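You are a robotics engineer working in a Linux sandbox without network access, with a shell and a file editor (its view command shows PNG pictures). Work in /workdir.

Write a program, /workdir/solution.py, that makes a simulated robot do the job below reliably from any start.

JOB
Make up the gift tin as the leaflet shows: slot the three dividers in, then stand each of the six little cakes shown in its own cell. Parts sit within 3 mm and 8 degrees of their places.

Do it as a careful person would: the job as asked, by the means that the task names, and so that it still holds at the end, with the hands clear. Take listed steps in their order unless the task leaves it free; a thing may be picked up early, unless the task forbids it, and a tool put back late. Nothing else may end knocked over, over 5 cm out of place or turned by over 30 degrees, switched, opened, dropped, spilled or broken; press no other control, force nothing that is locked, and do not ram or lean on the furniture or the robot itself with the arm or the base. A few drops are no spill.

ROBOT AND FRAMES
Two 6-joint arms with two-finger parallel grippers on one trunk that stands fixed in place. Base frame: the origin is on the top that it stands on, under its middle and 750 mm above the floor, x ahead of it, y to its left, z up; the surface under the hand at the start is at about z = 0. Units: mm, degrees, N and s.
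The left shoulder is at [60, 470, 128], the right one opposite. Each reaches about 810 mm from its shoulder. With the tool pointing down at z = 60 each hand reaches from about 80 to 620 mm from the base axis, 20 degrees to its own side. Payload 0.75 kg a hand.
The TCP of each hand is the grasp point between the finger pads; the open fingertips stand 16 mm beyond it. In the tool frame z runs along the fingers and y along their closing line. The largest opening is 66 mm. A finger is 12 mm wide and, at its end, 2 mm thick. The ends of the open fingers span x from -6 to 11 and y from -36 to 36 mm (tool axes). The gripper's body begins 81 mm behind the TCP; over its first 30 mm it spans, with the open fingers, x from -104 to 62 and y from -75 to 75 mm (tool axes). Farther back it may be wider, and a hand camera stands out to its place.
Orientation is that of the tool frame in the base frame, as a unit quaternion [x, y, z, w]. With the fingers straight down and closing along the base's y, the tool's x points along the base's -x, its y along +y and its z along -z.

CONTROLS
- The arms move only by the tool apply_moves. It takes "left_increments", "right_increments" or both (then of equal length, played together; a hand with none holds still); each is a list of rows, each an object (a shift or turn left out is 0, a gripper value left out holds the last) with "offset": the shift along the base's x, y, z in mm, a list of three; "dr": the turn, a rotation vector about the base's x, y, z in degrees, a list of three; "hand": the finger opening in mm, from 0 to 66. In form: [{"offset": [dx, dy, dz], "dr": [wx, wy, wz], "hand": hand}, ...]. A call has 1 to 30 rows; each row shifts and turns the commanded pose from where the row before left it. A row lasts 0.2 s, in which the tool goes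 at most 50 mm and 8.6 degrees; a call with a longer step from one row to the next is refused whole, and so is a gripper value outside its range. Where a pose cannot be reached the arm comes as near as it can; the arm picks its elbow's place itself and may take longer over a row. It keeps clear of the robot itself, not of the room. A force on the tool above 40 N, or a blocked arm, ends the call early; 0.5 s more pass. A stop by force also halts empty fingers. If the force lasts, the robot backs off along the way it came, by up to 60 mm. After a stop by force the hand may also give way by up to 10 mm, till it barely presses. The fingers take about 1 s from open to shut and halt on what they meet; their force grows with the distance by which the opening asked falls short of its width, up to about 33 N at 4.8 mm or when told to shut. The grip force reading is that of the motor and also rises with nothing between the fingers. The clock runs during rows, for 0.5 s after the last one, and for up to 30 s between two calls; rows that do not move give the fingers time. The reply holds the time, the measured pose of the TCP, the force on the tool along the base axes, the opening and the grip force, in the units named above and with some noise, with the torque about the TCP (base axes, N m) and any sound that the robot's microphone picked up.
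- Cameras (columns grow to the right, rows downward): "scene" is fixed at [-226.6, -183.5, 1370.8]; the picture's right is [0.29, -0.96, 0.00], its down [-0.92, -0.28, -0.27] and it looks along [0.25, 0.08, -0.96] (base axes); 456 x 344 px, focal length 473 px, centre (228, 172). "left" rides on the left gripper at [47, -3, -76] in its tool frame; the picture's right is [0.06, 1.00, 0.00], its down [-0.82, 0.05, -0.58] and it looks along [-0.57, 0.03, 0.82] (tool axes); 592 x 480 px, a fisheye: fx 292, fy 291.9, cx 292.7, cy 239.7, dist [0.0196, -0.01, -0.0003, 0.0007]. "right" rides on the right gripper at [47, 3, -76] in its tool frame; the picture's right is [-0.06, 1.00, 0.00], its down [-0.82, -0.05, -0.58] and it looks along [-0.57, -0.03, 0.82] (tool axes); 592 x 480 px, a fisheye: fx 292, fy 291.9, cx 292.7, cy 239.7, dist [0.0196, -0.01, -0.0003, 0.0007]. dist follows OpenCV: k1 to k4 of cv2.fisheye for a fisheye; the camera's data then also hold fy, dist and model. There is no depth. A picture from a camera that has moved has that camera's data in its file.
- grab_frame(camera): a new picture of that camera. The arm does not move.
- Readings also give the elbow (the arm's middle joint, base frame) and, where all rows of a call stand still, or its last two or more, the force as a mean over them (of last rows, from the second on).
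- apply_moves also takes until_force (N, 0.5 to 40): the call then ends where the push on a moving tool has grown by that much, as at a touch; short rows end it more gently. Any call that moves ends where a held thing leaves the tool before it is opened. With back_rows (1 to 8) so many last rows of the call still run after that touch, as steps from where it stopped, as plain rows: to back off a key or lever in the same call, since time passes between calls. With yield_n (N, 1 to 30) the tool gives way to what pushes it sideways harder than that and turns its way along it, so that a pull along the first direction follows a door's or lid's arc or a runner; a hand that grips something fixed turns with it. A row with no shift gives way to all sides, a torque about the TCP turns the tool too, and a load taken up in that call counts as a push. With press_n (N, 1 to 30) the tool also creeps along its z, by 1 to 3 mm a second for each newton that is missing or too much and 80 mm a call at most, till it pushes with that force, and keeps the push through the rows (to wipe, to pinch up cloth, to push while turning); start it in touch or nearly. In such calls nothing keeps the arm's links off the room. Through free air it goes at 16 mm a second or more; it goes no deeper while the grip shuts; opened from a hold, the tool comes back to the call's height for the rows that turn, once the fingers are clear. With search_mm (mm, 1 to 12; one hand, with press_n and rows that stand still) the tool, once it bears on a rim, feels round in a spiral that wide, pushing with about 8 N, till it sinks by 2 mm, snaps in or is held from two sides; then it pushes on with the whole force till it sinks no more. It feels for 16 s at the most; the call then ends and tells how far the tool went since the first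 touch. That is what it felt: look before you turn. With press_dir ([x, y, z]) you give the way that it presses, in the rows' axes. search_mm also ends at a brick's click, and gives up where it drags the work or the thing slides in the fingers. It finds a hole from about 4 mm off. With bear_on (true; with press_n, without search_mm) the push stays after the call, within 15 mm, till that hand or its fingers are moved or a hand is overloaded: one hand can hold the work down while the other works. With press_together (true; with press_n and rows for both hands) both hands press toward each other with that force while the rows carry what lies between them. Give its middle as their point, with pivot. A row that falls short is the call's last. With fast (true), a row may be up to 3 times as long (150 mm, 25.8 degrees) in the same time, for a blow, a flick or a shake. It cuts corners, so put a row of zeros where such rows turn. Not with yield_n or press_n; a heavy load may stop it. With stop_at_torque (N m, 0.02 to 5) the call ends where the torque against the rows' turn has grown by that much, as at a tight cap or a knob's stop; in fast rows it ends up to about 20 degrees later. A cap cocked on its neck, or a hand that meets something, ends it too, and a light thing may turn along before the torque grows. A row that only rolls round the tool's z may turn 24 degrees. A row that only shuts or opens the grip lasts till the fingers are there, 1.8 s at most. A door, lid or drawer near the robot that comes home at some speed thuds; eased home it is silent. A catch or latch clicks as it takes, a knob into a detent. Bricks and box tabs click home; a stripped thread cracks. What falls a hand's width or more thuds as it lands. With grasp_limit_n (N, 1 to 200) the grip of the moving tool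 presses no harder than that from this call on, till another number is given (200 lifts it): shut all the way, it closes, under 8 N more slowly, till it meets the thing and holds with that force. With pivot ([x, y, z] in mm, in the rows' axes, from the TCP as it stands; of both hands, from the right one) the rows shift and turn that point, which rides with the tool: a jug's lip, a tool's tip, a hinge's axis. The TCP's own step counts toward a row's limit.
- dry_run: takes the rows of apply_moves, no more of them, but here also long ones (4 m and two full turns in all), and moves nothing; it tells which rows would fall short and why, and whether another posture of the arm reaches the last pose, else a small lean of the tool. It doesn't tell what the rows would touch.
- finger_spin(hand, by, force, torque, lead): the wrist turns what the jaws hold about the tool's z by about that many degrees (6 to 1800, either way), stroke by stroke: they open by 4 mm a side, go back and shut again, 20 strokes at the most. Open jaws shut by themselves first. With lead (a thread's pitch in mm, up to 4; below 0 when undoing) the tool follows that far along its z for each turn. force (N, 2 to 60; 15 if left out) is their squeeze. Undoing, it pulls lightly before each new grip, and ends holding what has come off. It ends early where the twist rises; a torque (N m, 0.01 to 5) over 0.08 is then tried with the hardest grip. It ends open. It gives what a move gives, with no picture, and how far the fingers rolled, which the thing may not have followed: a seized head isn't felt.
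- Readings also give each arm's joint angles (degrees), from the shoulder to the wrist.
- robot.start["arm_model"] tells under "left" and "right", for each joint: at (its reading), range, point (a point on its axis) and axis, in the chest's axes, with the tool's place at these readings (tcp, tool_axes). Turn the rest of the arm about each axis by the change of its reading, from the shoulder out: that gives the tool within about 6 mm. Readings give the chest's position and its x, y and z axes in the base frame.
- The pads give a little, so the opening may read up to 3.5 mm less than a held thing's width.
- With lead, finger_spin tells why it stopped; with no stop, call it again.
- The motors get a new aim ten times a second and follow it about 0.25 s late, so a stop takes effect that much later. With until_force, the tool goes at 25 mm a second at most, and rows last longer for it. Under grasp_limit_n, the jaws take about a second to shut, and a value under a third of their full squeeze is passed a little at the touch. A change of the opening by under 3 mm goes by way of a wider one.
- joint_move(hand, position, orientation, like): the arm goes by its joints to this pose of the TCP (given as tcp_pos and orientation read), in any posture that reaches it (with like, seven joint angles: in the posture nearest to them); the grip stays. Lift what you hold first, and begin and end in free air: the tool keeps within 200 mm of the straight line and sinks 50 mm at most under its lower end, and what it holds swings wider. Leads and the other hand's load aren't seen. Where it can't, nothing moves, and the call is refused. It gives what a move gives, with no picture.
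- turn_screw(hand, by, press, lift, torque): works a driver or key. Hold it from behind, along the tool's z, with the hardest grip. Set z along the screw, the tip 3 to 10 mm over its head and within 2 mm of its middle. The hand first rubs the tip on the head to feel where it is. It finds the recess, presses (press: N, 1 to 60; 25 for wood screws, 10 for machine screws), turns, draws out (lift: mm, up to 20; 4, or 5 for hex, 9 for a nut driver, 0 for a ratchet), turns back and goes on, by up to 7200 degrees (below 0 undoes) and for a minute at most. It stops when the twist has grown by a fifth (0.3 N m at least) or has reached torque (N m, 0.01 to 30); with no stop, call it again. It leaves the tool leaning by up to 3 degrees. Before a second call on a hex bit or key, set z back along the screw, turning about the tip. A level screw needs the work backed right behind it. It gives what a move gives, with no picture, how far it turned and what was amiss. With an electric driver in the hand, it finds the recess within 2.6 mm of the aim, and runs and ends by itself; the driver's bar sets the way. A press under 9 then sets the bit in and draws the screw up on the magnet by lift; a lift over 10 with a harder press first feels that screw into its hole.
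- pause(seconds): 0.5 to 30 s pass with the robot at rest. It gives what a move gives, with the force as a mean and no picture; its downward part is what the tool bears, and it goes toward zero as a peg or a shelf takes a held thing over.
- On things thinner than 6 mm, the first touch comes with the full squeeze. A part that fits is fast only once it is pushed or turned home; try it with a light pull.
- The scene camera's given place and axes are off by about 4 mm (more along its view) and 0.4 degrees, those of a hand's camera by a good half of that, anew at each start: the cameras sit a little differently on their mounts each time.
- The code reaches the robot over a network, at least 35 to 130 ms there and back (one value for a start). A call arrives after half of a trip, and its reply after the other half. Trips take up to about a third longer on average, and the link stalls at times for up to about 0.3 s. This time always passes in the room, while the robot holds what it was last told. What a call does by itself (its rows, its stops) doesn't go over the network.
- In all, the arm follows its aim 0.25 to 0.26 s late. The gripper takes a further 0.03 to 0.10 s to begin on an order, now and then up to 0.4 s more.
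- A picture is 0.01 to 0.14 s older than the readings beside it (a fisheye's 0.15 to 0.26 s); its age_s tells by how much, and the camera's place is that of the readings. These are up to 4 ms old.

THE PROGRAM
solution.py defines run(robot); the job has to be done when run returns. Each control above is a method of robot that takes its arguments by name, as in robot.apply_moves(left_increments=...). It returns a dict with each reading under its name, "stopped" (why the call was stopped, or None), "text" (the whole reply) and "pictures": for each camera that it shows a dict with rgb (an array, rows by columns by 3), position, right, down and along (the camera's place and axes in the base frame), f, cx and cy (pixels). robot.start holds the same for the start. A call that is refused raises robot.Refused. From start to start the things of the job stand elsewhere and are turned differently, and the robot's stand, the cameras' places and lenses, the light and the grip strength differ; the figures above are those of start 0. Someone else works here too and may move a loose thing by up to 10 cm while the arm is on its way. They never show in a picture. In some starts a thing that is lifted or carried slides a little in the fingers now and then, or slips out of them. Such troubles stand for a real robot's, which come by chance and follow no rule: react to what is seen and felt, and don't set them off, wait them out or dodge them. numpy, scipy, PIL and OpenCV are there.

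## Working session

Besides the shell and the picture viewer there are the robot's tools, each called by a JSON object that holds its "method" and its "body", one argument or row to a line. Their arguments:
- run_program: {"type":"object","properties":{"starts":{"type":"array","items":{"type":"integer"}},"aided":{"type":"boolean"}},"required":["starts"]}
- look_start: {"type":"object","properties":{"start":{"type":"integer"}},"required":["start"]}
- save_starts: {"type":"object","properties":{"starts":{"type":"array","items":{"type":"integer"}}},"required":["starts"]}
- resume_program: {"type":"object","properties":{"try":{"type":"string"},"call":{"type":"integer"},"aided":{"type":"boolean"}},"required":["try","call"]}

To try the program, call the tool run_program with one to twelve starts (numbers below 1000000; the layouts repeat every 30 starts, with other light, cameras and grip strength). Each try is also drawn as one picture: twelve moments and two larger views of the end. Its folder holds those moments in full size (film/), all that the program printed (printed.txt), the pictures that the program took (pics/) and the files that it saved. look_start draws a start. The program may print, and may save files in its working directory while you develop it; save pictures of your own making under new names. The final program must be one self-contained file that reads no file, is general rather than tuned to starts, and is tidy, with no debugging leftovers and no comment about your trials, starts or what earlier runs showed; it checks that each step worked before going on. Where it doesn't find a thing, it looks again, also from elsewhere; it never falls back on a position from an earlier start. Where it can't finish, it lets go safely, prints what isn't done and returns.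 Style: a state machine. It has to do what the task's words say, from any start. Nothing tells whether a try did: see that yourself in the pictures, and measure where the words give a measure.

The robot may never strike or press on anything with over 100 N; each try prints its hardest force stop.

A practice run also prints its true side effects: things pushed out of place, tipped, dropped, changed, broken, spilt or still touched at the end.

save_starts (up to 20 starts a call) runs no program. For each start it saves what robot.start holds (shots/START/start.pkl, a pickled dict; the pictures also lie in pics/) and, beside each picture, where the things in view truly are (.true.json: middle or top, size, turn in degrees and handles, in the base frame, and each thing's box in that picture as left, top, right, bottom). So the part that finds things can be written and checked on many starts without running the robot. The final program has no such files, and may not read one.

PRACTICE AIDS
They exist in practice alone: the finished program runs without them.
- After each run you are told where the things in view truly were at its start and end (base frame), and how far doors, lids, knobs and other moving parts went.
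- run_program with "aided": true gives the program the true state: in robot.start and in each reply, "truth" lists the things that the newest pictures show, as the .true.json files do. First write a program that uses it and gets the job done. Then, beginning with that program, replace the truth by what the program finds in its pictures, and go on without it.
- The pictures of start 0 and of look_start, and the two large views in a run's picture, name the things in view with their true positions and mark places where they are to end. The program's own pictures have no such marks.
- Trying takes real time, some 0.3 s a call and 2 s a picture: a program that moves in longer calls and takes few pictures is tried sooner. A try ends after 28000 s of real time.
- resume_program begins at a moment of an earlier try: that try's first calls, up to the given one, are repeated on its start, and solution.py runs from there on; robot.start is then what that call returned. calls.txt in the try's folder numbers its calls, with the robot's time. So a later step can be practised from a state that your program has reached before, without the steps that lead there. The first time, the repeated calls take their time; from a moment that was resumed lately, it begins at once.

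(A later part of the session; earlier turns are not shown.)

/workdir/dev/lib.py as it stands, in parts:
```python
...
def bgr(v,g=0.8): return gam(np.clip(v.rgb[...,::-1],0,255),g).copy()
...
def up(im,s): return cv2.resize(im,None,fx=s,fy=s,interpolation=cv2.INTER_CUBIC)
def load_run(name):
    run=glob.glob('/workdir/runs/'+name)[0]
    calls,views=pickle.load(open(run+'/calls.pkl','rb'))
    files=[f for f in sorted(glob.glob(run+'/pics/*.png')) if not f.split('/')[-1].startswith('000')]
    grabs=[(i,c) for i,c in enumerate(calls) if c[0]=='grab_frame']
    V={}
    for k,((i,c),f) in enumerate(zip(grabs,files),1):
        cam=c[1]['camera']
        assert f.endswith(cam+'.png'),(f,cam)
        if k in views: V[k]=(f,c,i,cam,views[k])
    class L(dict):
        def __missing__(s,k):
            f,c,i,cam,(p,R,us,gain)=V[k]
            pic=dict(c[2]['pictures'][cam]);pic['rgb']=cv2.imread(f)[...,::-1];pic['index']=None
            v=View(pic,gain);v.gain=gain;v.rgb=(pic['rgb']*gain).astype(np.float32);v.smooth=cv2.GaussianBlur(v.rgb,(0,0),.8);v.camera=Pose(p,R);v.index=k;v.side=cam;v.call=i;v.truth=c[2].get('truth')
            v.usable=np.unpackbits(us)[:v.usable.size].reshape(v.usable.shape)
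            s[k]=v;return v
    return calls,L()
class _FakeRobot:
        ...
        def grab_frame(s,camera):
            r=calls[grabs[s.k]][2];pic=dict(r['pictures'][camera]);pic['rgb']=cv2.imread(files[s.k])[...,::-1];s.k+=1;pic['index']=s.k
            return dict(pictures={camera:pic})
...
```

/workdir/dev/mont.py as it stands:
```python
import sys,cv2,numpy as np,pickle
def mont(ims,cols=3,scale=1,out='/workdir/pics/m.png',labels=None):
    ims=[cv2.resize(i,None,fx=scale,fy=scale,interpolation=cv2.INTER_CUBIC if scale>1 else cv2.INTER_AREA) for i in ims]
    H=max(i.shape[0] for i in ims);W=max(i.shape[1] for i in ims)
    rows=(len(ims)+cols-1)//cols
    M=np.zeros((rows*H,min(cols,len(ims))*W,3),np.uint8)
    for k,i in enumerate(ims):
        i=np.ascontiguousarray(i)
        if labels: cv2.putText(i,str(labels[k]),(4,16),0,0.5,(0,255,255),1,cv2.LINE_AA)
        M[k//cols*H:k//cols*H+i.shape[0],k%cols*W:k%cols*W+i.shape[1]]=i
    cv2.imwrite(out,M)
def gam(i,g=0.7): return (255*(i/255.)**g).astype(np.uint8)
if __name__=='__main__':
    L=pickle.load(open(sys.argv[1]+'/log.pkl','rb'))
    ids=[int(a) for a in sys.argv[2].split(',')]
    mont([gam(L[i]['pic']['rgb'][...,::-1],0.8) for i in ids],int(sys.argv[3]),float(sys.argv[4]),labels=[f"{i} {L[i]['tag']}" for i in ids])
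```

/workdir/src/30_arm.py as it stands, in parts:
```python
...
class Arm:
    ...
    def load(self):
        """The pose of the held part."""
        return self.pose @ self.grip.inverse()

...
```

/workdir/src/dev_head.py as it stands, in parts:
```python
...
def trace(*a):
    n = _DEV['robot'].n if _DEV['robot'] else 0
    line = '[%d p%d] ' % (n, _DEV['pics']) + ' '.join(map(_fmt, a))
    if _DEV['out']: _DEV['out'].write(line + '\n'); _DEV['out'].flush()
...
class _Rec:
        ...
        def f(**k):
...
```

```bash
cd /workdir && grep -n -E "STATE (PICK|SET|REL|REC|GIVE)|GRIP|TROUBLE|PLAN|TRUE pink|TEXT|HELD pink|SEATED|MISFIT pink" runs/016_start2/trace.txt | sed -n '/pink/,$p' | cut -c1-220 | awk 'NR>12' | head -70; grep -E "GRIP" runs/016_start{0,7,4}/trace.txt | cut -c1-90
```

```text
365:[165 p50]    TRUE pink fondant cake [91 -97 16] 91 0
382:[167 p51] MISFIT pink fondant 278.99 <-228.1 -160.2 -12.0 y1.1 t0.0>
383:[167 p51] STATE CHOOSE_GRIP pink fondant
386:[167 p51] PLAN right <89.8 -83.2 27.5 y-89.0 t180.0> 52 <89.7 -81.6 27.5 y-90.0 t180.0> <89.7 -84.7 16.0 y-0.0 t0.0>
387:[167 p51] STATE PICK pink fondant
391:[173 p52] GRIP 24.30 10.60 [1.6 0.5 1.8 0.2 -0.1 0.0]
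393:[175 p52] STATE SET_DOWN pink fondant
394:[176 p53]    TRUE pink fondant cake [91 -95 68] 89 0
396:[176 p53] HELD pink fondant 27.70
399:[180 p54]    TRUE pink fondant cake [91 -96 23] 90 0
401:[180 p54] HELD pink fondant 27.70
405:[182 p54] SEATED [0.4 1.1 -0.4 0.3 -0.1 -0.0] 4.42
406:[182 p54] STATE RELEASE pink fondant
409:[187 p55]    TRUE pink fondant cake [91 -95 16] 90 0
426:[189 p56] MISFIT pink fondant 277.82 <-227.9 -158.4 -12.1 y-0.8 t0.0>
427:[189 p56] STATE CHOOSE_GRIP pink fondant
430:[189 p56] PLAN right <89.5 -81.5 27.4 y-90.9 t180.0> 52 <89.7 -81.6 27.5 y-90.0 t180.0> <89.7 -84.7 16.0 y-0.0 t0.0>
431:[189 p56] STATE PICK pink fondant
435:[195 p57] GRIP 25.80 4.30 [-0.3 1.2 2.8 0.3 -0.1 -0.5]
437:[197 p57] STATE SET_DOWN pink fondant
438:[198 p58]    TRUE pink fondant cake [89 -95 68] 90 0
440:[198 p58] HELD pink fondant 25.80
443:[201 p59]    TRUE pink fondant cake [91 -95 22] 90 0
445:[201 p59] HELD pink fondant 25.80
449:[203 p59] SEATED [0.4 0.8 -0.8 0.2 -0.0 -0.1] 4.70
450:[203 p59] STATE RELEASE pink fondant
453:[208 p60]    TRUE pink fondant cake [91 -96 16] 90 0
470:[210 p61] MISFIT pink fondant 277.85 <-227.7 -158.8 -12.1 y-0.0 t0.0>
471:[210 p61] STATE CHOOSE_GRIP pink fondant
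474:[210 p61] PLAN right <89.3 -82.1 27.4 y-90.1 t180.0> 52 <89.7 -81.6 27.5 y-90.0 t180.0> <89.7 -84.7 16.0 y-0.0 t0.0>
475:[210 p61] STATE PICK pink fondant
479:[216 p62] GRIP 24.30 7.20 [-0.6 0.4 2.0 -0.1 0.2 -0.1]
481:[218 p62] STATE SET_DOWN pink fondant
482:[219 p63]    TRUE pink fondant cake [91 -95 67] 90 0
484:[219 p63] HELD pink fondant 23.60
487:[223 p64]    TRUE pink fondant cake [90 -95 23] 90 0
489:[223 p64] HELD pink fondant 23.60
493:[225 p64] SEATED [-0.2 -0.3 -1.0 0.1 -0.0 -0.0] 4.95
494:[225 p64] STATE RELEASE pink fondant
497:[230 p65]    TRUE pink fondant cake [91 -97 16] 90 0
514:[232 p66] MISFIT pink fondant 278.59 <-227.8 -159.9 -12.2 y0.1 t0.0>
515:[232 p66] STATE CHOOSE_GRIP pink fondant
518:[232 p66] PLAN right <89.0 -82.8 27.3 y-90.0 t180.0> 52 <89.7 -81.6 27.5 y-90.0 t180.0> <89.7 -84.7 16.0 y-0.0 t0.0>
519:[232 p66] STATE PICK pink fondant
523:[238 p67] GRIP 22.40 1.80 [0.9 0.8 2.0 0.2 -0.3 0.1]
525:[240 p67] STATE SET_DOWN pink fondant
527:[241 p68] HELD pink fondant 23.90
530:[244 p69]    TRUE pink fondant cake [89 -95 22] 90 1
532:[244 p69] HELD pink fondant 23.90
536:[246 p69] SEATED [-0.5 -0.9 -1.2 -0.2 0.0 0.3] 5.18
537:[246 p69] STATE RELEASE pink fondant
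540:[251 p70]    TRUE pink fondant cake [88 -97 16] 92 0
557:[253 p71] MISFIT pink fondant 281.18 <-230.9 -160.0 -12.0 y2.3 t0.0>
558:[253 p71] STATE CHOOSE_GRIP pink fondant
561:[253 p71] PLAN right <85.6 -83.0 27.5 y-87.9 t180.0> 52 <89.7 -81.6 27.5 y-90.0 t180.0> <89.7 -84.7 16.0 y0.0 t0.0>
562:[253 p71] STATE PICK pink fondant
566:[261 p72] GRIP 22.80 9.50 [-0.3 -0.3 0.3 -0.0 -0.0 0.6]
568:[263 p72] STATE SET_DOWN pink fondant
569:[264 p73]    TRUE pink fondant cake [91 -95 67] 98 0
571:[264 p73] HELD pink fondant 23.60
574:[267 p74]    TRUE pink fondant cake [91 -95 22] 95 0
576:[267 p74] HELD pink fondant 23.60
580:[270 p75]    TRUE pink fondant cake [89 -95 23] 93 0
582:[270 p75] HELD pink fondant 23.60
586:[272 p75] SEATED [-0.4 0.3 -1.1 0.2 -0.1 0.0] 6.82
587:[272 p75] STATE RELEASE pink fondant
590:[277 p76]    TRUE pink fondant cake [88 -95 16] 93 0
607:[279 p77] MISFIT pink fondant 280.60 <-231.2 -158.5 -12.1 y3.2 t0.0>
608:[279 p77] STATE CHOOSE_GRIP pink fondant
611:[279 p77] PLAN right <85.4 -81.6 27.4 y-86.9 t180.0> 52 <89.7 -81.6 27.5 y-90.0 t180.0> <89.7 -84.7 16.0 y0.0 t0.0>
runs/016_start0/trace.txt:[31 p13] STATE CHOOSE_GRIP long divider
runs/016_start0/trace.txt:[38 p14] GRIP 1.20 32.60 [-0.2 0.7 1.4 -0.1 -0.1 0.1]
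runs/016_start0/trace.txt:[73 p26] STATE CHOOSE_GRIP short divider
runs/016_start0/trace.txt:[80 p27] GRIP 1.20 33.20 [-0.1 0.0 0.8 0.2 0.1 0.2]
runs/016_start0/trace.txt:[115 p37] STATE CHOOSE_GRIP short divider
runs/016_start0/trace.txt:[121 p38] GRIP 1.20 32.90 [-1.0 0.1 1.0 0.2 0.1 -0.1]
runs/016_start0/trace.txt:[150 p48] STATE CHOOSE_GRIP short divider
runs/016_start0/trace.txt:[160 p49] GRIP 1.20 32.60 [-0.1 -0.8 0.3 0.1 -0.0 0.0]
runs/016_start0/trace.txt:[196 p61] STATE CHOOSE_GRIP pink fondant
runs/016_start0/trace.txt:[202 p62] GRIP 26.00 5.30 [-0.1 -0.2 -0.4 -0.1 0.2 0.0]
runs/016_start0/trace.txt:[227 p67] STATE CHOOSE_GRIP pink fondant
runs/016_start0/trace.txt:[229 p68] STATE CHOOSE_GRIP pink fondant
runs/016_start0/trace.txt:[231 p69] STATE CHOOSE_GRIP pink fondant
runs/016_start0/trace.txt:[233 p70] STATE CHOOSE_GRIP pink fondant
runs/016_start0/trace.txt:[235 p71] STATE CHOOSE_GRIP pink fondant
runs/016_start7/trace.txt:[31 p13] STATE CHOOSE_GRIP long divider
runs/016_start7/trace.txt:[38 p14] GRIP 1.40 21.50 [-0.1 -0.6 0.3 -0.1 -0.1 -0.1]
runs/016_start7/trace.txt:[75 p26] STATE CHOOSE_GRIP short divider
runs/016_start7/trace.txt:[83 p27] GRIP 1.40 20.40 [0.2 0.0 0.0 -0.1 -0.1 -0.1]
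runs/016_start7/trace.txt:[121 p37] STATE CHOOSE_GRIP short divider
runs/016_start7/trace.txt:[129 p38] GRIP 1.40 20.80 [-1.1 0.3 -0.5 0.1 0.1 0.0]
runs/016_start7/trace.txt:[156 p48] STATE CHOOSE_GRIP pink fondant
runs/016_start7/trace.txt:[163 p49] GRIP 29.10 3.30 [0.8 1.3 0.2 0.4 -0.2 -0.1]
runs/016_start7/trace.txt:[193 p56] STATE CHOOSE_GRIP chocolate truffle
runs/016_start7/trace.txt:[200 p57] GRIP 32.50 4.70 [1.3 0.6 1.7 0.4 -0.1 -0.5]
runs/016_start7/trace.txt:[227 p64] STATE CHOOSE_GRIP green macaron
runs/016_start7/trace.txt:[234 p65] GRIP 31.60 2.90 [0.2 0.0 -2.9 -0.6 -0.1 -0.2]
runs/016_start7/trace.txt:[251 p69] STATE CHOOSE_GRIP green macaron
runs/016_start7/trace.txt:[257 p70] GRIP 32.80 4.90 [0.4 -0.4 1.4 -0.0 -0.2 0.2]
runs/016_start7/trace.txt:[273 p74] STATE CHOOSE_GRIP green macaron
runs/016_start7/trace.txt:[283 p76] GRIP 32.80 3.90 [-0.5 -0.2 -0.2 -0.1 0.2 0.3]
runs/016_start7/trace.txt:[306 p83] STATE CHOOSE_GRIP lemon fondant
runs/016_start7/trace.txt:[312 p84] GRIP 29.10 3.00 [0.1 0.1 2.4 0.0 0.0 0.2]
runs/016_start7/trace.txt:[336 p90] STATE CHOOSE_GRIP lemon fondant
runs/016_start7/trace.txt:[345 p91] GRIP 24.40 2.80 [0.0 0.6 -0.5 0.2 -0.1 0.5]
runs/016_start7/trace.txt:[364 p97] STATE CHOOSE_GRIP raspberry dome
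runs/016_start7/trace.txt:[371 p98] GRIP 31.90 3.70 [0.1 0.8 1.7 0.3 -0.2 0.2]
runs/016_start7/trace.txt:[391 p103] STATE CHOOSE_GRIP raspberry dome
runs/016_start7/trace.txt:[398 p104] GRIP 31.60 3.10 [-0.3 1.3 1.5 0.3 -0.1 0.2]
runs/016_start7/trace.txt:[412 p108] STATE CHOOSE_GRIP raspberry dome
runs/016_start7/trace.txt:[418 p109] GRIP 30.00 3.70 [-0.7 0.3 -0.5 -0.0 -0.1 -0.1]
runs/016_start7/trace.txt:[434 p113] STATE CHOOSE_GRIP raspberry dome
runs/016_start7/trace.txt:[442 p114] GRIP 31.60 4.00 [-0.9 -1.2 0.5 -0.2 -0.0 0.1]
runs/016_start7/trace.txt:[468 p122] STATE CHOOSE_GRIP coconut ball
runs/016_start7/trace.txt:[474 p123] GRIP 33.00 4.80 [-0.5 0.3 0.3 0.0 -0.2 0.2]
runs/016_start7/trace.txt:[482 p126] STATE CHOOSE_GRIP coconut ball
runs/016_start7/trace.txt:[489 p127] GRIP 32.80 5.20 [0.2 0.2 1.1 0.3 -0.1 -0.3]
runs/016_start7/trace.txt:[508 p132] STATE CHOOSE_GRIP coconut ball
runs/016_start7/trace.txt:[516 p133] GRIP 32.80 4.80 [-0.9 1.1 0.8 0.3 0.1 -0.1]
runs/016_start4/trace.txt:[30 p13] STATE CHOOSE_GRIP long divider
runs/016_start4/trace.txt:[36 p14] GRIP 1.20 32.80 [-0.2 -0.1 0.2 0.1 -0.2 0.0]
runs/016_start4/trace.txt:[94 p37] STATE CHOOSE_GRIP short divider
runs/016_start4/trace.txt:[102 p39] GRIP 1.20 33.50 [0.6 0.1 1.2 -0.2 -0.1 -0.1]
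runs/016_start4/trace.txt:[130 p49] STATE CHOOSE_GRIP short divider
runs/016_start4/trace.txt:[137 p50] GRIP 1.20 32.90 [0.5 0.0 0.2 0.1 -0.2 0.1]
runs/016_start4/trace.txt:[166 p60] STATE CHOOSE_GRIP pink fondant
runs/016_start4/trace.txt:[172 p61] GRIP 29.10 3.00 [-0.6 1.4 1.6 0.2 -0.3 0.0]
runs/016_start4/trace.txt:[188 p65] STATE CHOOSE_GRIP pink fondant
runs/016_start4/trace.txt:[197 p66] GRIP 23.40 4.10 [0.6 0.1 -1.0 0.2 0.2 0.1]
runs/016_start4/trace.txt:[216 p72] STATE CHOOSE_GRIP chocolate truffle
runs/016_start4/trace.txt:[223 p73] GRIP 32.70 4.60 [0.4 -1.1 0.1 0.0 0.0 -0.1]
runs/016_start4/trace.txt:[247 p80] STATE CHOOSE_GRIP green macaron
runs/016_start4/trace.txt:[253 p81] GRIP 33.00 6.40 [-0.8 0.2 2.3 0.2 0.1 0.2]
runs/016_start4/trace.txt:[273 p87] STATE CHOOSE_GRIP lemon fondant
runs/016_start4/trace.txt:[286 p91] STATE CHOOSE_GRIP lemon fondant
runs/016_start4/trace.txt:[292 p92] GRIP 29.10 3.30 [0.8 0.4 1.0 -0.1 0.0 -0.2]
runs/016_start4/trace.txt:[322 p101] STATE CHOOSE_GRIP raspberry dome
runs/016_start4/trace.txt:[329 p102] GRIP 31.50 4.00 [-1.3 0.8 0.7 0.1 -0.1 0.1]
```

```bash
cd /workdir && cat > dev/grips.py <<'E'
import re,sys,glob
for pat in sys.argv[1:]:
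  for run in sorted(glob.glob('runs/'+pat+'*')):
    import pickle
    try: calls,_=pickle.load(open(run+'/calls.pkl','rb'))
    except Exception: continue
    T={};name=None
    for l in open(run+'/trace.txt'):
        m=re.search(r'STATE PICK (.*)',l)
        if m: name=m[1].strip()
        m=re.search(r'PLAN \w+ <\S+ \S+ \S+ y(\S+) t(\S+)>',l)
        if m: yaw,tl=float(m[1]),float(m[2])
        m=re.search(r'\[(\d+) p\d+\] GRIP (\S+) (\S+) (.*)',l)
        if m and 'div' not in name:
            for c in calls[:int(m[1])]:
                if isinstance(c[2],dict):
                    for t in c[2].get('truth') or []:
                        if 'size' in t: T[t['name']]=t
            t=[T[n] for n in T if n.startswith(name)][0]
            print(name[:5],run[5:],m[1],'open',m[2],'rel %.0f'%abs((yaw-t['yaw']+90)%180-90),'tilt',t['tilt'],'lean %.0f'%(180-tl),m[4].split()[2])
E
python dev/grips.py 012 013 016 | sort -k1,1 -k7,7n
```

```text
choco 013_start1 208 open 33.00 rel 0 tilt 0 lean 0 2.4
choco 016_start7 200 open 32.50 rel 36 tilt 0 lean 0 1.7
choco 016_start4 223 open 32.70 rel 54 tilt 0 lean 0 0.1
choco 013_start5 183 open 32.90 rel 65 tilt 0 lean 0 2.6
cocon 016_start7 516 open 32.80 rel 56 tilt 0 lean 0 0.8
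cocon 016_start7 489 open 32.80 rel 65 tilt 0 lean 0 1.1
cocon 016_start7 474 open 33.00 rel 69 tilt 0 lean 0 0.3
green 016_start7 234 open 31.60 rel 22 tilt 20 lean 0 -2.9
green 013_start1 237 open 32.60 rel 36 tilt 0 lean 0 1.5
green 013_start5 212 open 32.90 rel 36 tilt 0 lean 0 3.0
green 016_start4 253 open 33.00 rel 45 tilt 0 lean 0 2.3
green 016_start7 257 open 32.80 rel 51 tilt 0 lean 0 1.4
green 016_start7 283 open 32.80 rel 51 tilt 0 lean 15 -0.2
lemon 016_start4 292 open 29.10 rel 88 tilt 0 lean 0 1.0
lemon 016_start7 312 open 29.10 rel 89 tilt 0 lean 0 2.4
lemon 016_start7 345 open 24.40 rel 90 tilt 0 lean 0 -0.5
pink  016_start2 152 open 26.20 rel 0 tilt 0 lean 0 1.9
pink  016_start2 173 open 24.30 rel 0 tilt 0 lean 0 1.8
pink  016_start2 216 open 24.30 rel 0 tilt 0 lean 0 2.0
pink  016_start2 238 open 22.40 rel 0 tilt 0 lean 0 2.0
pink  016_start2 261 open 22.80 rel 0 tilt 0 lean 0 0.3
pink  016_start2 285 open 23.20 rel 0 tilt 0 lean 0 1.1
pink  016_start2 321 open 23.60 rel 0 tilt 0 lean 0 1.5
pink  013_start2 165 open 22.40 rel 1 tilt 0 lean 0 -1.9
pink  016_start2 195 open 25.80 rel 1 tilt 0 lean 0 2.8
pink  016_start2 300 open 23.60 rel 1 tilt 0 lean 0 3.2
pink  012_start5 156 open 28.30 rel 89 tilt 0 lean 0 3.1
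pink  013_start6 147 open 28.70 rel 89 tilt 0 lean 15 1.6
pink  016_start7 163 open 29.10 rel 89 tilt 0 lean 0 0.2
pink  012_start1 189 open 27.90 rel 90 tilt 0 lean 0 -0.7
pink  012_start2 155 open 28.10 rel 90 tilt 0 lean 0 3.2
pink  012_start6 153 open 27.60 rel 90 tilt 0 lean 15 -0.1
pink  013_start1 177 open 28.60 rel 90 tilt 0 lean 0 1.0
pink  013_start2 184 open 26.60 rel 90 tilt 0 lean 0 4.1
pink  013_start5 153 open 29.00 rel 90 tilt 0 lean 0 2.1
pink  016_start0 202 open 26.00 rel 90 tilt 0 lean 0 -0.4
pink  016_start4 172 open 29.10 rel 90 tilt 0 lean 0 1.6
pink  016_start4 197 open 23.40 rel 90 tilt 0 lean 0 -1.0
raspb 016_start7 371 open 31.90 rel 4 tilt 0 lean 0 1.7
raspb 016_start7 398 open 31.60 rel 7 tilt 0 lean 0 1.5
raspb 016_start4 329 open 31.50 rel 36 tilt 108 lean 35 0.7
raspb 016_start7 418 open 30.00 rel 53 tilt 0 lean 0 -0.5
raspb 016_start7 442 open 31.60 rel 83 tilt 0 lean 0 0.5
```

```bash
cd /workdir && cat > dev/z.py <<'E'
exec(open('/workdir/dev/lib.py').read())
ims=[];lab=[]
import re
for r,ks in (('016_start2',(52,53,58,63,65,68,70,76)),('016_start4',(61,62,64,65,66,67,69,72)),('016_start7',(85,90,92,97))):
    calls,V=load_run(r);S=pickle.load(open(f'runs/{r}/snaps.pkl','rb'))
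    for k in ks:
        v=V[k];ims.append(up(bgr(v,.6)[100:300,200:390],2));lab.append(f"{r[-2:]} {k} o{S[k]['opening']}")
mont(ims,5,labels=lab)
E
python dev/z.py
```

```text
Traceback (most recent call last):
  File "/workdir/dev/z.py", line 5, in <module>
    calls,V=load_run(r);S=pickle.load(open(f'runs/{r}/snaps.pkl','rb'))
            ~~~~~~~~^^^
  File "<string>", line 29, in load_run
AssertionError: ('/workdir/runs/016_start7/pics/1002_right.png', 'left')
```

View /workdir/pics/m.png

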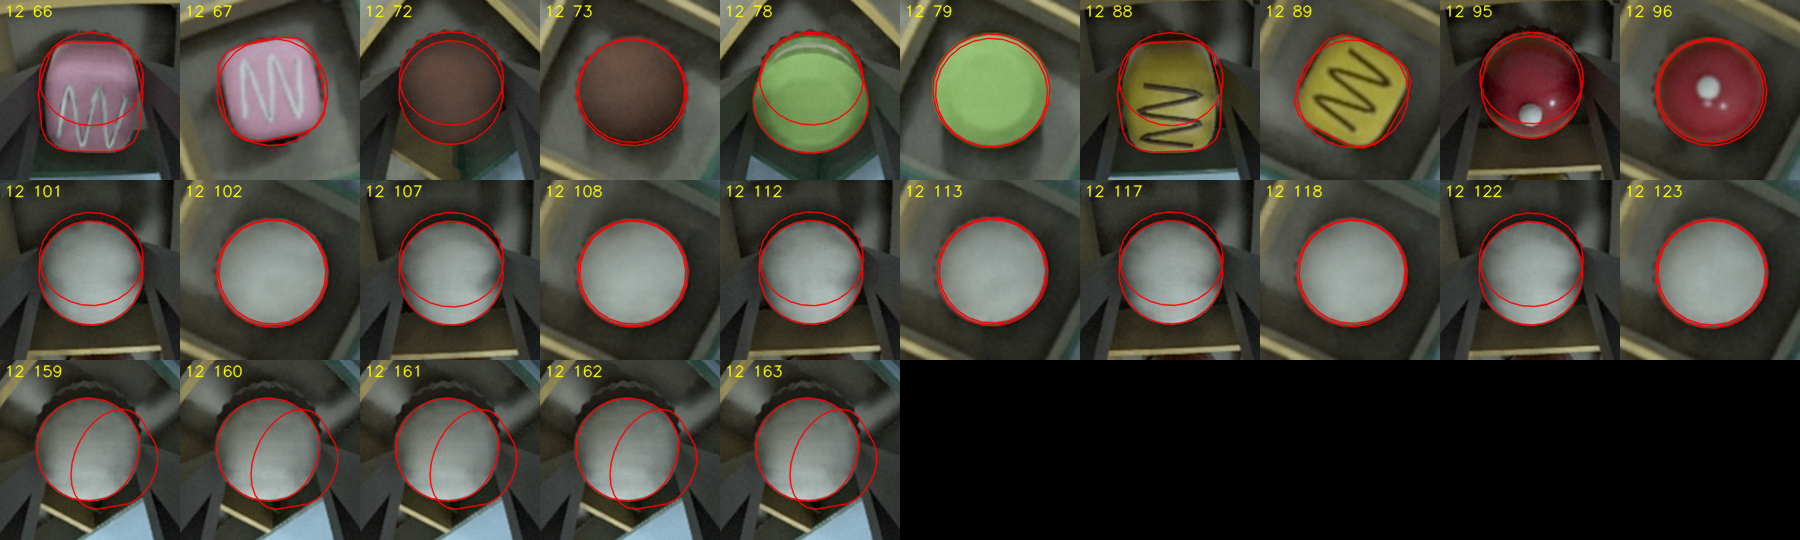

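```bash
cd /workdir && sed -i "s#sorted(glob.glob(run+'/pics/\*.png'))#sorted(glob.glob(run+'/pics/*.png'),key=lambda f:int(f.split('/')[-1].split('_')[0]))#" dev/lib.py && python dev/z.py
```

```text
(no output)
```

View /workdir/pics/m.png

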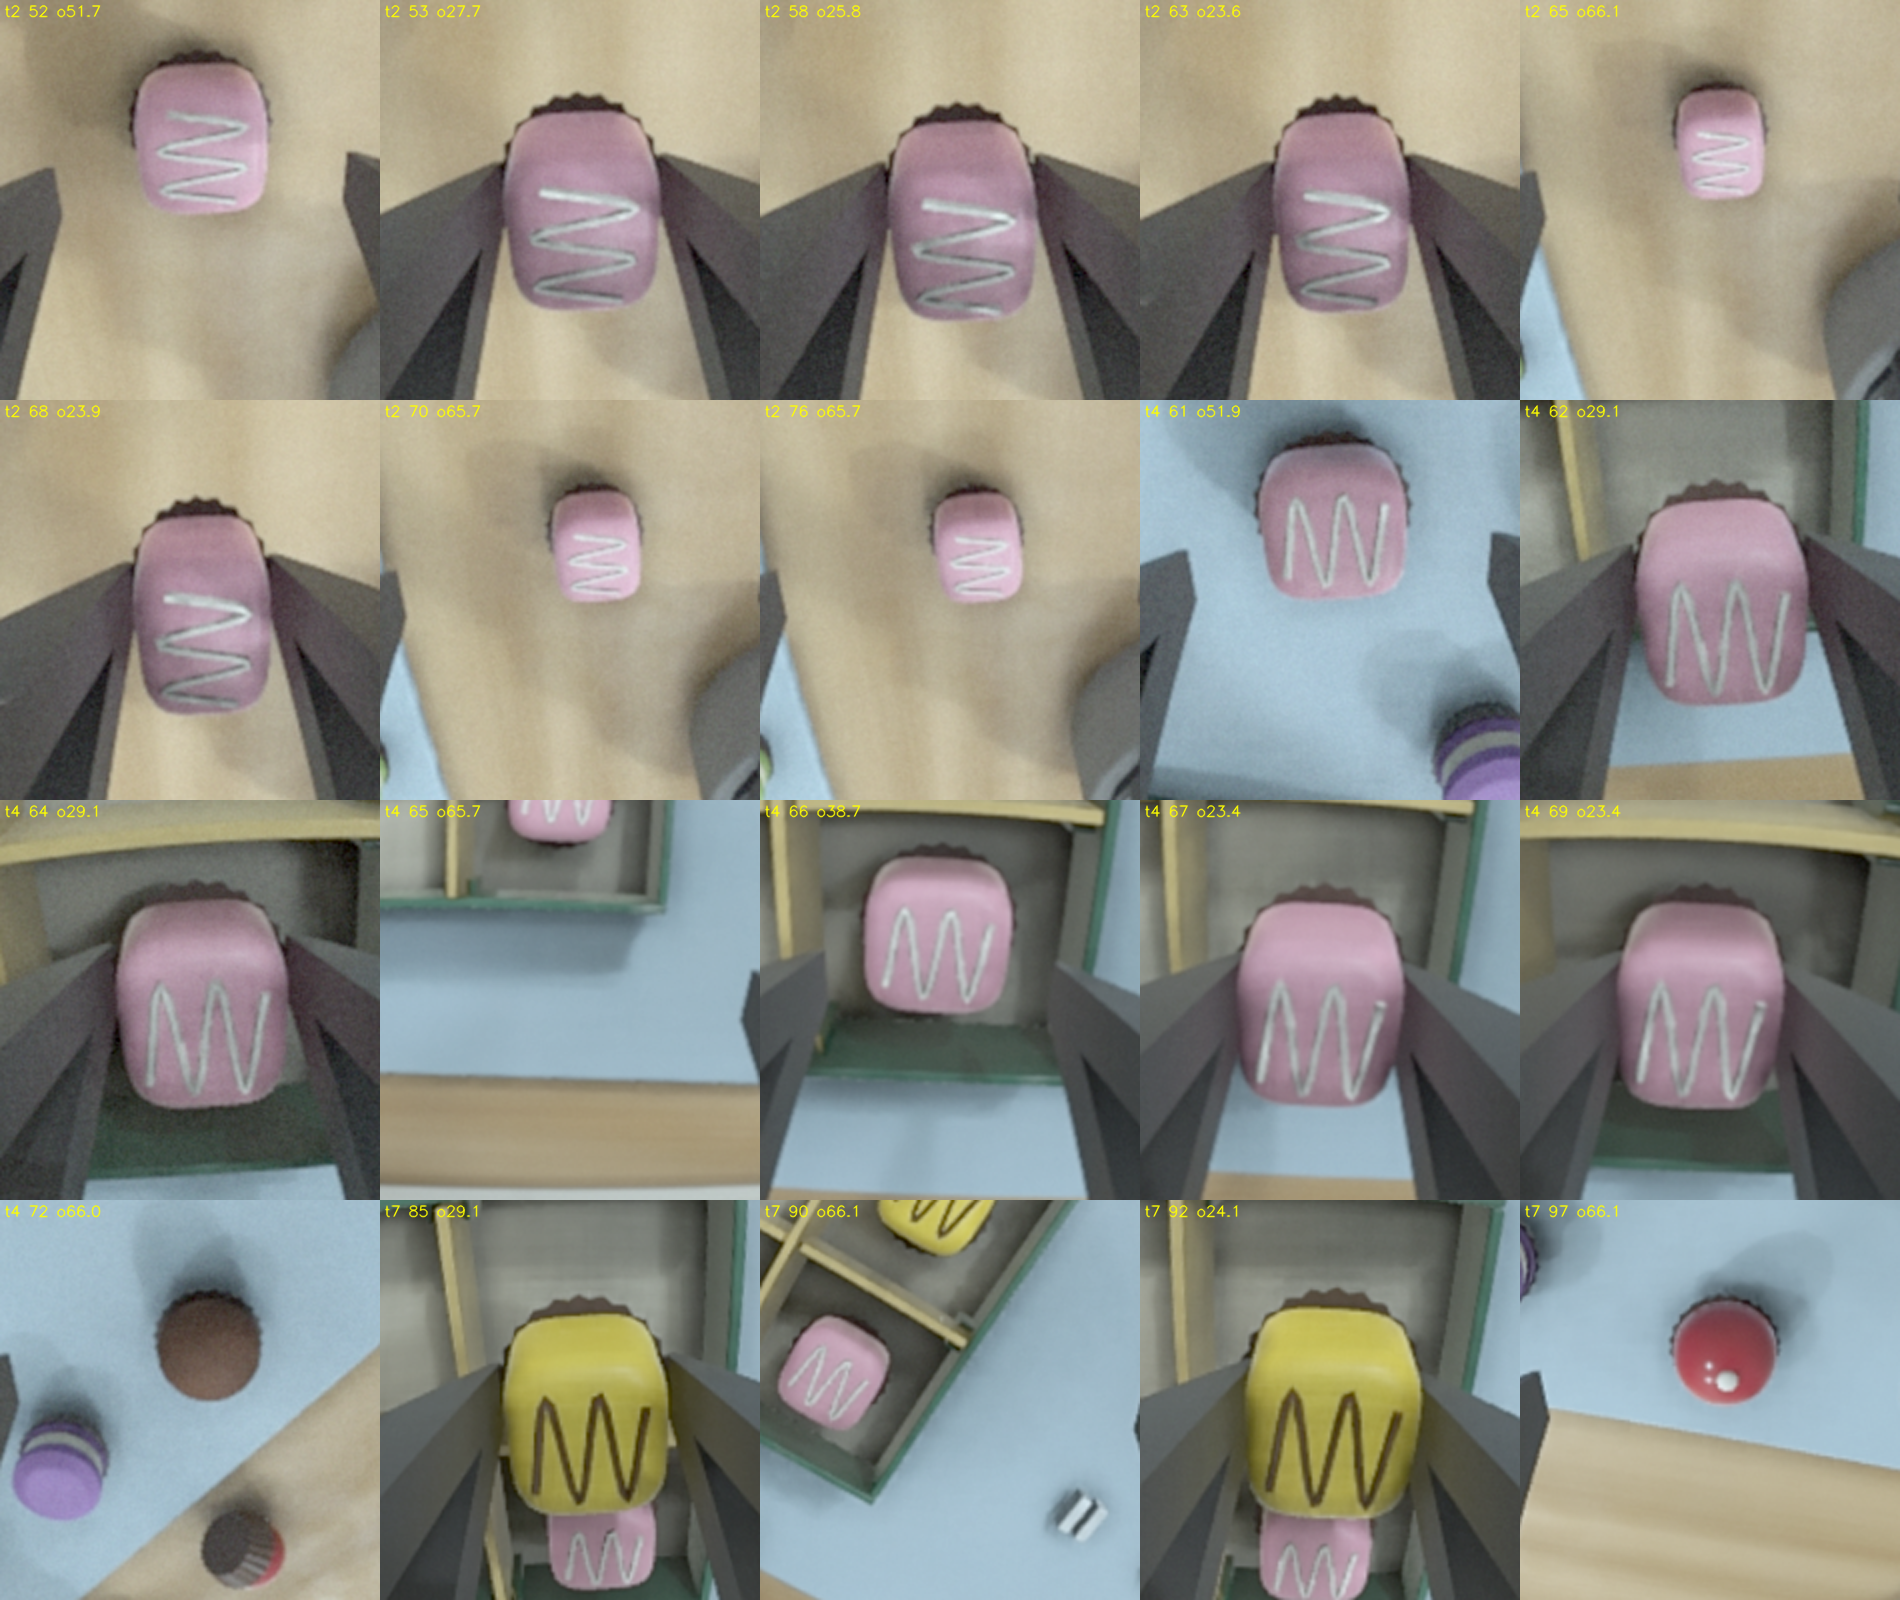

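```bash
cd /workdir && sed -n '150,154p' runs/016_start2/calls.txt | cut -c1-150; cat > solution.py <<'E'
import numpy as np
def run(robot):
    z0=robot.start['right_tcp_pos'][2]
    def mv(rows,**k): return robot.apply_moves(right_increments=rows,**k)
    r=robot.start
    def goto(dz):
        nonlocal r
        for _ in range(8):
            e=z0+dz-r['right_tcp_pos'][2]
            if abs(e)<.6: break
            r=mv([{'offset':[0,0,e]},{'offset':[0,0,0]}])
    for dz in (-6,-4,-2,0,2,4,7,10):
        goto(dz)
        out=[]
        r=mv([{'hand':0},{'offset':[0,0,0]}],grasp_limit_n=4);out.append((r['right_gripper_width'],r['right_grip_force']))
        for _ in range(3):
            r=robot.pause(seconds=.5);out.append((r['right_gripper_width'],r['right_grip_force']))
        robot.grab_frame(camera='right')
        print(round(r['right_tcp_pos'][2]-z0,1),out)
        r=mv([{'hand':52},{'offset':[0,0,0]}])
        robot.grab_frame(camera='right')
E
```

```text
150 344.1 s grab_frame
151 346.3 s apply_moves
152 349.4 s apply_moves
153 351.5 s apply_moves
154 352.9 s apply_moves
```

{"method": "resume_program", "body": {
  "try": "016_start2",
  "call": 151
}}

```text
start 2: the program ran to its end; ended at 440 s after 89 calls; force stops 0; side effects: none; picture: runs/017_start2/film.png
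truly, at the start (base frame, mm): long divider middle [290.0, 170.0, 21.0], turned -180.0 degrees; short divider middle [290.0, 220.0, 21.0], turned -180.0 degrees; short divider middle [290.0, 270.0, 21.0], turned -180.0 degrees; pink fondant cake middle [92.0, -85.0, 16.0], turned 102.0 degrees; chocolate truffle middle [304.0, -183.0, 25.0], turned 12.0 degrees; green macaron middle [193.0, -3.0, 23.0], turned 158.0 degrees; lemon fondant cake middle [362.0, -272.0, 24.0], turned 90.0 degrees; raspberry dome middle [274.0, -124.0, 24.0], turned -92.0 degrees; coconut ball middle [395.0, -26.0, 25.0], turned -5.0 degrees; apricot dome middle [362.0, -140.0, 24.0], turned 72.0 degrees; purple macaron middle [218.0, -140.0, 23.0], turned 90.0 degrees; gift tin middle [290.0, 5.0, 22.0], turned -90.0 degrees; blue pastry board middle [290.0, 5.0, 9.0], turned -90.0 degrees; gift tin leaflet middle [570.0, -23.0, 133.0], turned -92.0 degrees
truly, at the end (base frame, mm): long divider middle [290.0, 4.0, 25.0], turned 90.0 degrees; short divider middle [289.0, -25.0, 25.0], turned -180.0 degrees; short divider middle [290.0, 34.0, 25.0], turned 180.0 degrees; pink fondant cake middle [92.0, -83.0, 16.0], turned 101.0 degrees; chocolate truffle middle [304.0, -183.0, 25.0], turned 12.0 degrees; green macaron middle [193.0, -3.0, 23.0], turned 158.0 degrees; lemon fondant cake middle [362.0, -272.0, 24.0], turned 90.0 degrees; raspberry dome middle [274.0, -124.0, 24.0], turned -92.0 degrees; coconut ball middle [395.0, -26.0, 25.0], turned -5.0 degrees; purple macaron middle [218.0, -140.0, 23.0], turned 90.0 degrees; gift tin middle [289.0, 5.0, 22.0], turned -90.0 degrees; blue pastry board middle [290.0, 5.0, 9.0], turned -90.0 degrees; apricot dome middle [362.0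, -140.0, 24.0], turned 72.0 degrees
-6.5 [(28.1, 3.7), (28.1, 3.5), (28.1, 3.2), (28.1, 3.6)]
-1.0 [(28.9, 3.4), (28.9, 3.4), (28.9, 2.8), (28.9, 3.0)]
-3.3 [(26.6, 12.9), (26.6, 4.3), (26.6, 4.4), (26.6, 4.6)]
3.1 [(21.3, 10.3), (21.7, 3.9), (21.7, 4.3), (21.7, 4.2)]
1.4 [(22.4, 10.1), (22.4, 3.8), (22.4, 3.5), (22.4, 3.2)]
6.4 [(21.3, 0.3), (21.7, 4.4), (21.7, 4.3), (21.7, 4.3)]
7.7 [(22.4, 2.8), (22.4, 2.9), (22.4, 3.4), (22.4, 2.9)]
12.1 [(22.8, 2.1), (20.5, 2.1), (20.5, 4.9), (20.5, 4.7)]
```

```bash
cd /workdir && cat > dev/m2.py <<'E'
exec(open('/workdir/dev/lib.py').read())
fs=sorted(glob.glob(f'/workdir/runs/{sys.argv[1]}/pics/*_right.png'),key=lambda f:int(f.split('/')[-1].split('_')[0]))
fs=fs[-int(sys.argv[2]):]
mont([up(gam(cv2.imread(f).astype(np.float32),.7)[110:310,215:375],1.4) for f in fs],8,labels=[f.split('/')[-1][:4] for f in fs])
E
python dev/m2.py 017_start2 16
```

```text
(no output)
```

View /workdir/pics/m.png

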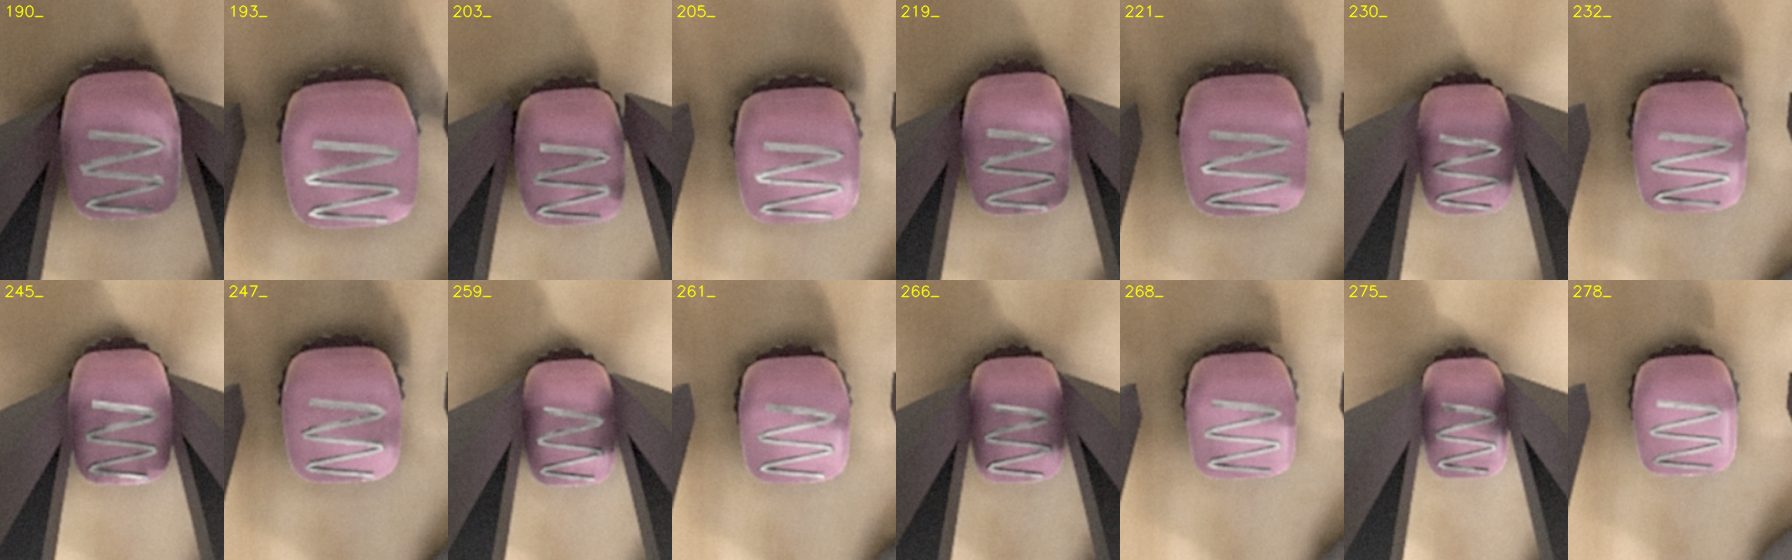

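```bash
cd /workdir && grep -n -E "GRIP |TROUBLE|TRUE pink|TEXT" runs/016_start2/trace.txt | tail -18 | cut -c1-200; grep -n -E "GRIP |TROUBLE|TRUE pink|TEXT|HELD pink" runs/014_start12/trace.txt | sed -n '1,24p' | cut -c1-200; echo 'def run(robot): pass' > solution.py
```

```text
574:[267 p74]    TRUE pink fondant cake [91 -95 22] 95 0
580:[270 p75]    TRUE pink fondant cake [89 -95 23] 93 0
590:[277 p76]    TRUE pink fondant cake [88 -95 16] 93 0
608:[279 p77] STATE CHOOSE_GRIP pink fondant
616:[285 p78] GRIP 23.20 11.60 [0.6 1.2 1.1 0.1 -0.2 -0.1]
618:[286 p78] TEXT stopped in row 8 (right hand): the held thing left the tool; the commanded pose is now the measured one
619:[286 p78] TROUBLE the right arm stopped: stopped in row 8 (right hand): the held thing left the tool; the commanded pose is now the measured one
621:[287 p79]    TRUE pink fondant cake [81 -91 16] 91 0
645:[293 p81] STATE CHOOSE_GRIP pink fondant
653:[300 p82] GRIP 23.60 3.50 [0.4 2.0 3.2 0.3 -0.2 0.2]
656:[303 p83]    TRUE pink fondant cake [93 -96 67] 91 0
661:[306 p84]    TRUE pink fondant cake [90 -96 21] 90 0
671:[313 p85]    TRUE pink fondant cake [89 -96 16] 92 0
689:[315 p86] STATE CHOOSE_GRIP pink fondant
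697:[321 p87] GRIP 23.60 7.90 [0.4 1.4 1.5 -0.1 -0.2 -0.2]
704:[328 p89]    TRUE pink fondant cake [91 -96 21] 91 0
710:[333 p90]    TRUE pink fondant cake [90 -96 24] 91 0
720:[340 p91]    TRUE pink fondant cake [88 -95 16] 92 0
73:[31 p13] STATE CHOOSE_GRIP long divider
80:[38 p14] GRIP 1.30 33.10 [1.5 -0.2 1.3 -0.2 -0.3 0.1]
147:[69 p24] STATE CHOOSE_GRIP short divider
155:[76 p25] GRIP 1.30 33.10 [-0.4 -0.8 -0.6 0.2 -0.0 -0.3]
205:[102 p33] STATE CHOOSE_GRIP short divider
212:[109 p34] GRIP 1.30 32.90 [-1.2 0.1 -0.3 -0.1 0.3 0.0]
276:[143 p44] STATE CHOOSE_GRIP short divider
283:[151 p45] GRIP 1.30 32.80 [1.3 -0.5 1.6 0.1 -0.1 0.2]
350:[182 p55] STATE CHOOSE_GRIP pink fondant
354:[183 p55] TROUBLE no free way for the right arm
375:[189 p57] STATE CHOOSE_GRIP pink fondant
381:[196 p58] TEXT stopped in row 2 (right hand): the held thing left the tool; the commanded pose is now the measured one
382:[196 p58] TROUBLE the right arm stopped: stopped in row 2 (right hand): the held thing left the tool; the commanded pose is now the measured one
408:[203 p60] STATE CHOOSE_GRIP pink fondant
412:[204 p60] TROUBLE no free way for the right arm
433:[210 p62] STATE CHOOSE_GRIP pink fondant
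439:[216 p63] GRIP 29.90 0.60 [1.8 -0.7 2.1 0.3 -0.5 -0.9]
441:[218 p64]    TRUE pink fondant cake [218 -371 66] 107 0
443:[218 p64] HELD pink fondant 29.90
447:[220 p65]    TRUE pink fondant cake [316 -35 70] 83 1
449:[220 p65] HELD pink fondant 29.90
452:[230 p66]    TRUE pink fondant cake [318 -35 34] 83 1
454:[230 p66] HELD pink fondant 29.90
466:[244 p67]    TRUE pink fondant cake [319 -36 28] 82 0
```

{"method": "resume_program", "body": {
  "try": "016_start2",
  "call": 284
}}

```text
start 2: the program ran to its end; ended at 608 s after 0 calls; force stops 0; side effects: none; picture: runs/018_start2/film.png
truly, at the start (base frame, mm): long divider middle [290.0, 170.0, 21.0], turned -180.0 degrees; short divider middle [290.0, 220.0, 21.0], turned -180.0 degrees; short divider middle [290.0, 270.0, 21.0], turned -180.0 degrees; pink fondant cake middle [92.0, -85.0, 16.0], turned 102.0 degrees; chocolate truffle middle [304.0, -183.0, 25.0], turned 12.0 degrees; green macaron middle [193.0, -3.0, 23.0], turned 158.0 degrees; lemon fondant cake middle [362.0, -272.0, 24.0], turned 90.0 degrees; raspberry dome middle [274.0, -124.0, 24.0], turned -92.0 degrees; coconut ball middle [395.0, -26.0, 25.0], turned -5.0 degrees; apricot dome middle [362.0, -140.0, 24.0], turned 72.0 degrees; purple macaron middle [218.0, -140.0, 23.0], turned 90.0 degrees; gift tin middle [290.0, 5.0, 22.0], turned -90.0 degrees; blue pastry board middle [290.0, 5.0, 9.0], turned -90.0 degrees; gift tin leaflet middle [570.0, -23.0, 133.0], turned -92.0 degrees
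truly, at the end (base frame, mm): long divider middle [290.0, 4.0, 25.0], turned 90.0 degrees; short divider middle [289.0, -25.0, 25.0], turned -180.0 degrees; short divider middle [290.0, 34.0, 25.0], turned 180.0 degrees; pink fondant cake middle [88.0, -97.0, 16.0], turned 85.0 degrees; chocolate truffle middle [304.0, -183.0, 25.0], turned 12.0 degrees; green macaron middle [193.0, -3.0, 23.0], turned 158.0 degrees; lemon fondant cake middle [362.0, -272.0, 24.0], turned 90.0 degrees; raspberry dome middle [274.0, -124.0, 24.0], turned -92.0 degrees; coconut ball middle [395.0, -26.0, 25.0], turned -5.0 degrees; purple macaron middle [218.0, -140.0, 23.0], turned 90.0 degrees; gift tin middle [289.0, 5.0, 22.0], turned -90.0 degrees; blue pastry board middle [290.0, 5.0, 9.0], turned -90.0 degrees; apricot dome middle [362.0, -140.0, 24.0], turned 72.0 degrees
```

{"method": "resume_program", "body": {
  "try": "016_start2",
  "call": 287
}}

```text
start 2: the program ran to its end; ended at 613 s after 0 calls; force stops 0; side effects: petit pink is still touched; picture: runs/019_start2/film.png
truly, at the start (base frame, mm): long divider middle [290.0, 170.0, 21.0], turned -180.0 degrees; short divider middle [290.0, 220.0, 21.0], turned -180.0 degrees; short divider middle [290.0, 270.0, 21.0], turned -180.0 degrees; pink fondant cake middle [92.0, -85.0, 16.0], turned 102.0 degrees; chocolate truffle middle [304.0, -183.0, 25.0], turned 12.0 degrees; green macaron middle [193.0, -3.0, 23.0], turned 158.0 degrees; lemon fondant cake middle [362.0, -272.0, 24.0], turned 90.0 degrees; raspberry dome middle [274.0, -124.0, 24.0], turned -92.0 degrees; coconut ball middle [395.0, -26.0, 25.0], turned -5.0 degrees; apricot dome middle [362.0, -140.0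, 24.0], turned 72.0 degrees; purple macaron middle [218.0, -140.0, 23.0], turned 90.0 degrees; gift tin middle [290.0, 5.0, 22.0], turned -90.0 degrees; blue pastry board middle [290.0, 5.0, 9.0], turned -90.0 degrees; gift tin leaflet middle [570.0, -23.0, 133.0], turned -92.0 degrees
truly, at the end (base frame, mm): long divider middle [290.0, 4.0, 25.0], turned 90.0 degrees; short divider middle [289.0, -25.0, 25.0], turned -180.0 degrees; short divider middle [290.0, 34.0, 25.0], turned 180.0 degrees; pink fondant cake middle [88.0, -98.0, 65.0], turned 83.0 degrees; chocolate truffle middle [304.0, -183.0, 25.0], turned 12.0 degrees; green macaron middle [193.0, -3.0, 23.0], turned 158.0 degrees; lemon fondant cake middle [362.0, -272.0, 24.0], turned 90.0 degrees; raspberry dome middle [274.0, -124.0, 24.0], turned -92.0 degrees; coconut ball middle [395.0, -26.0, 25.0], turned -5.0 degrees; purple macaron middle [218.0, -140.0, 23.0], turned 90.0 degrees; gift tin middle [289.0, 5.0, 22.0], turned -90.0 degrees; blue pastry board middle [290.0, 5.0, 9.0], turned -90.0 degrees; apricot dome middle [362.0, -140.0, 24.0], turned 72.0 degrees
```

```bash
cd /workdir && python - <<'E'
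import pickle
for r,a,b in (('016_start2',150,330),('014_start12',195,219),('016_start4',171,208),('016_start7',311,356),('016_start0',201,222)):
    calls,_=pickle.load(open(f'runs/{r}/calls.pkl','rb'))
    print(r,' '.join(f"{i}:{c[2]['right_gripper_width']}/{c[2]['right_grip_force']}" for i,c in enumerate(calls) if a<=i<b and c[0]=='apply_moves' and c[2]['right_gripper_width']<36))
E
```

```text
016_start2 152:26.2/4.9 153:25.8/5.0 154:25.8/4.9 156:25.8/4.7 157:25.8/4.9 159:25.8/4.9 160:25.8/4.9 173:24.3/10.6 174:27.7/2.2 175:27.7/2.1 177:27.7/2.3 178:27.7/2.3 179:27.7/2.6 181:27.7/2.5 182:27.7/2.7 195:25.8/4.3 196:25.8/4.4 197:25.8/4.6 199:25.8/4.6 200:25.8/5.0 202:25.8/4.6 203:25.8/4.2 216:24.3/7.2 217:23.6/5.8 218:23.6/5.6 220:23.6/6.1 221:23.6/6.2 222:23.6/6.2 224:23.6/5.9 225:23.6/5.7 238:22.4/1.8 239:23.9/5.7 240:23.9/5.5 242:23.9/5.4 243:23.9/5.0 245:23.9/5.4 246:23.9/4.7 261:22.8/9.5 262:23.6/5.3 263:23.6/5.4 265:23.6/5.2 266:23.6/5.1 268:23.6/4.9 269:23.6/4.6 271:23.6/5.0 272:23.6/5.5 285:23.2/11.6 286:12.9/0.0 300:23.6/3.5 301:23.9/4.7 302:23.9/5.3 304:23.9/3.7 305:23.9/4.4 307:23.9/4.9 308:23.9/4.8 321:23.6/7.9 322:23.6/5.1 323:23.6/5.8 325:23.6/5.0 326:23.6/5.5 327:23.6/5.7 329:23.6/5.1
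014_start12 196:29.9/0.5 216:29.9/0.6 217:29.9/0.4
016_start4 172:29.1/3.0 173:29.1/3.0 174:29.1/2.6 176:29.1/3.4 177:29.1/2.8 179:29.1/2.7 180:29.1/3.2 181:29.1/3.0
016_start7 312:29.1/3.0 313:29.1/3.5 314:29.1/2.4 316:29.1/2.7 317:29.1/2.8 318:29.1/2.8 319:29.1/3.2 320:29.1/2.8 322:29.1/3.2 323:29.1/2.7 325:29.1/2.9 326:29.1/3.2 328:29.1/3.0 329:29.1/2.9
016_start0 202:26.0/5.3 203:20.8/12.2 204:21.0/5.1 206:21.0/5.0 207:21.0/4.8 208:21.0/5.1 209:21.0/5.0 210:21.0/4.9 211:21.1/5.1 213:21.1/5.1 214:21.1/4.9 215:21.2/5.2 216:21.3/6.4 218:21.2/5.3 219:21.2/5.4 220:21.2/5.5
```

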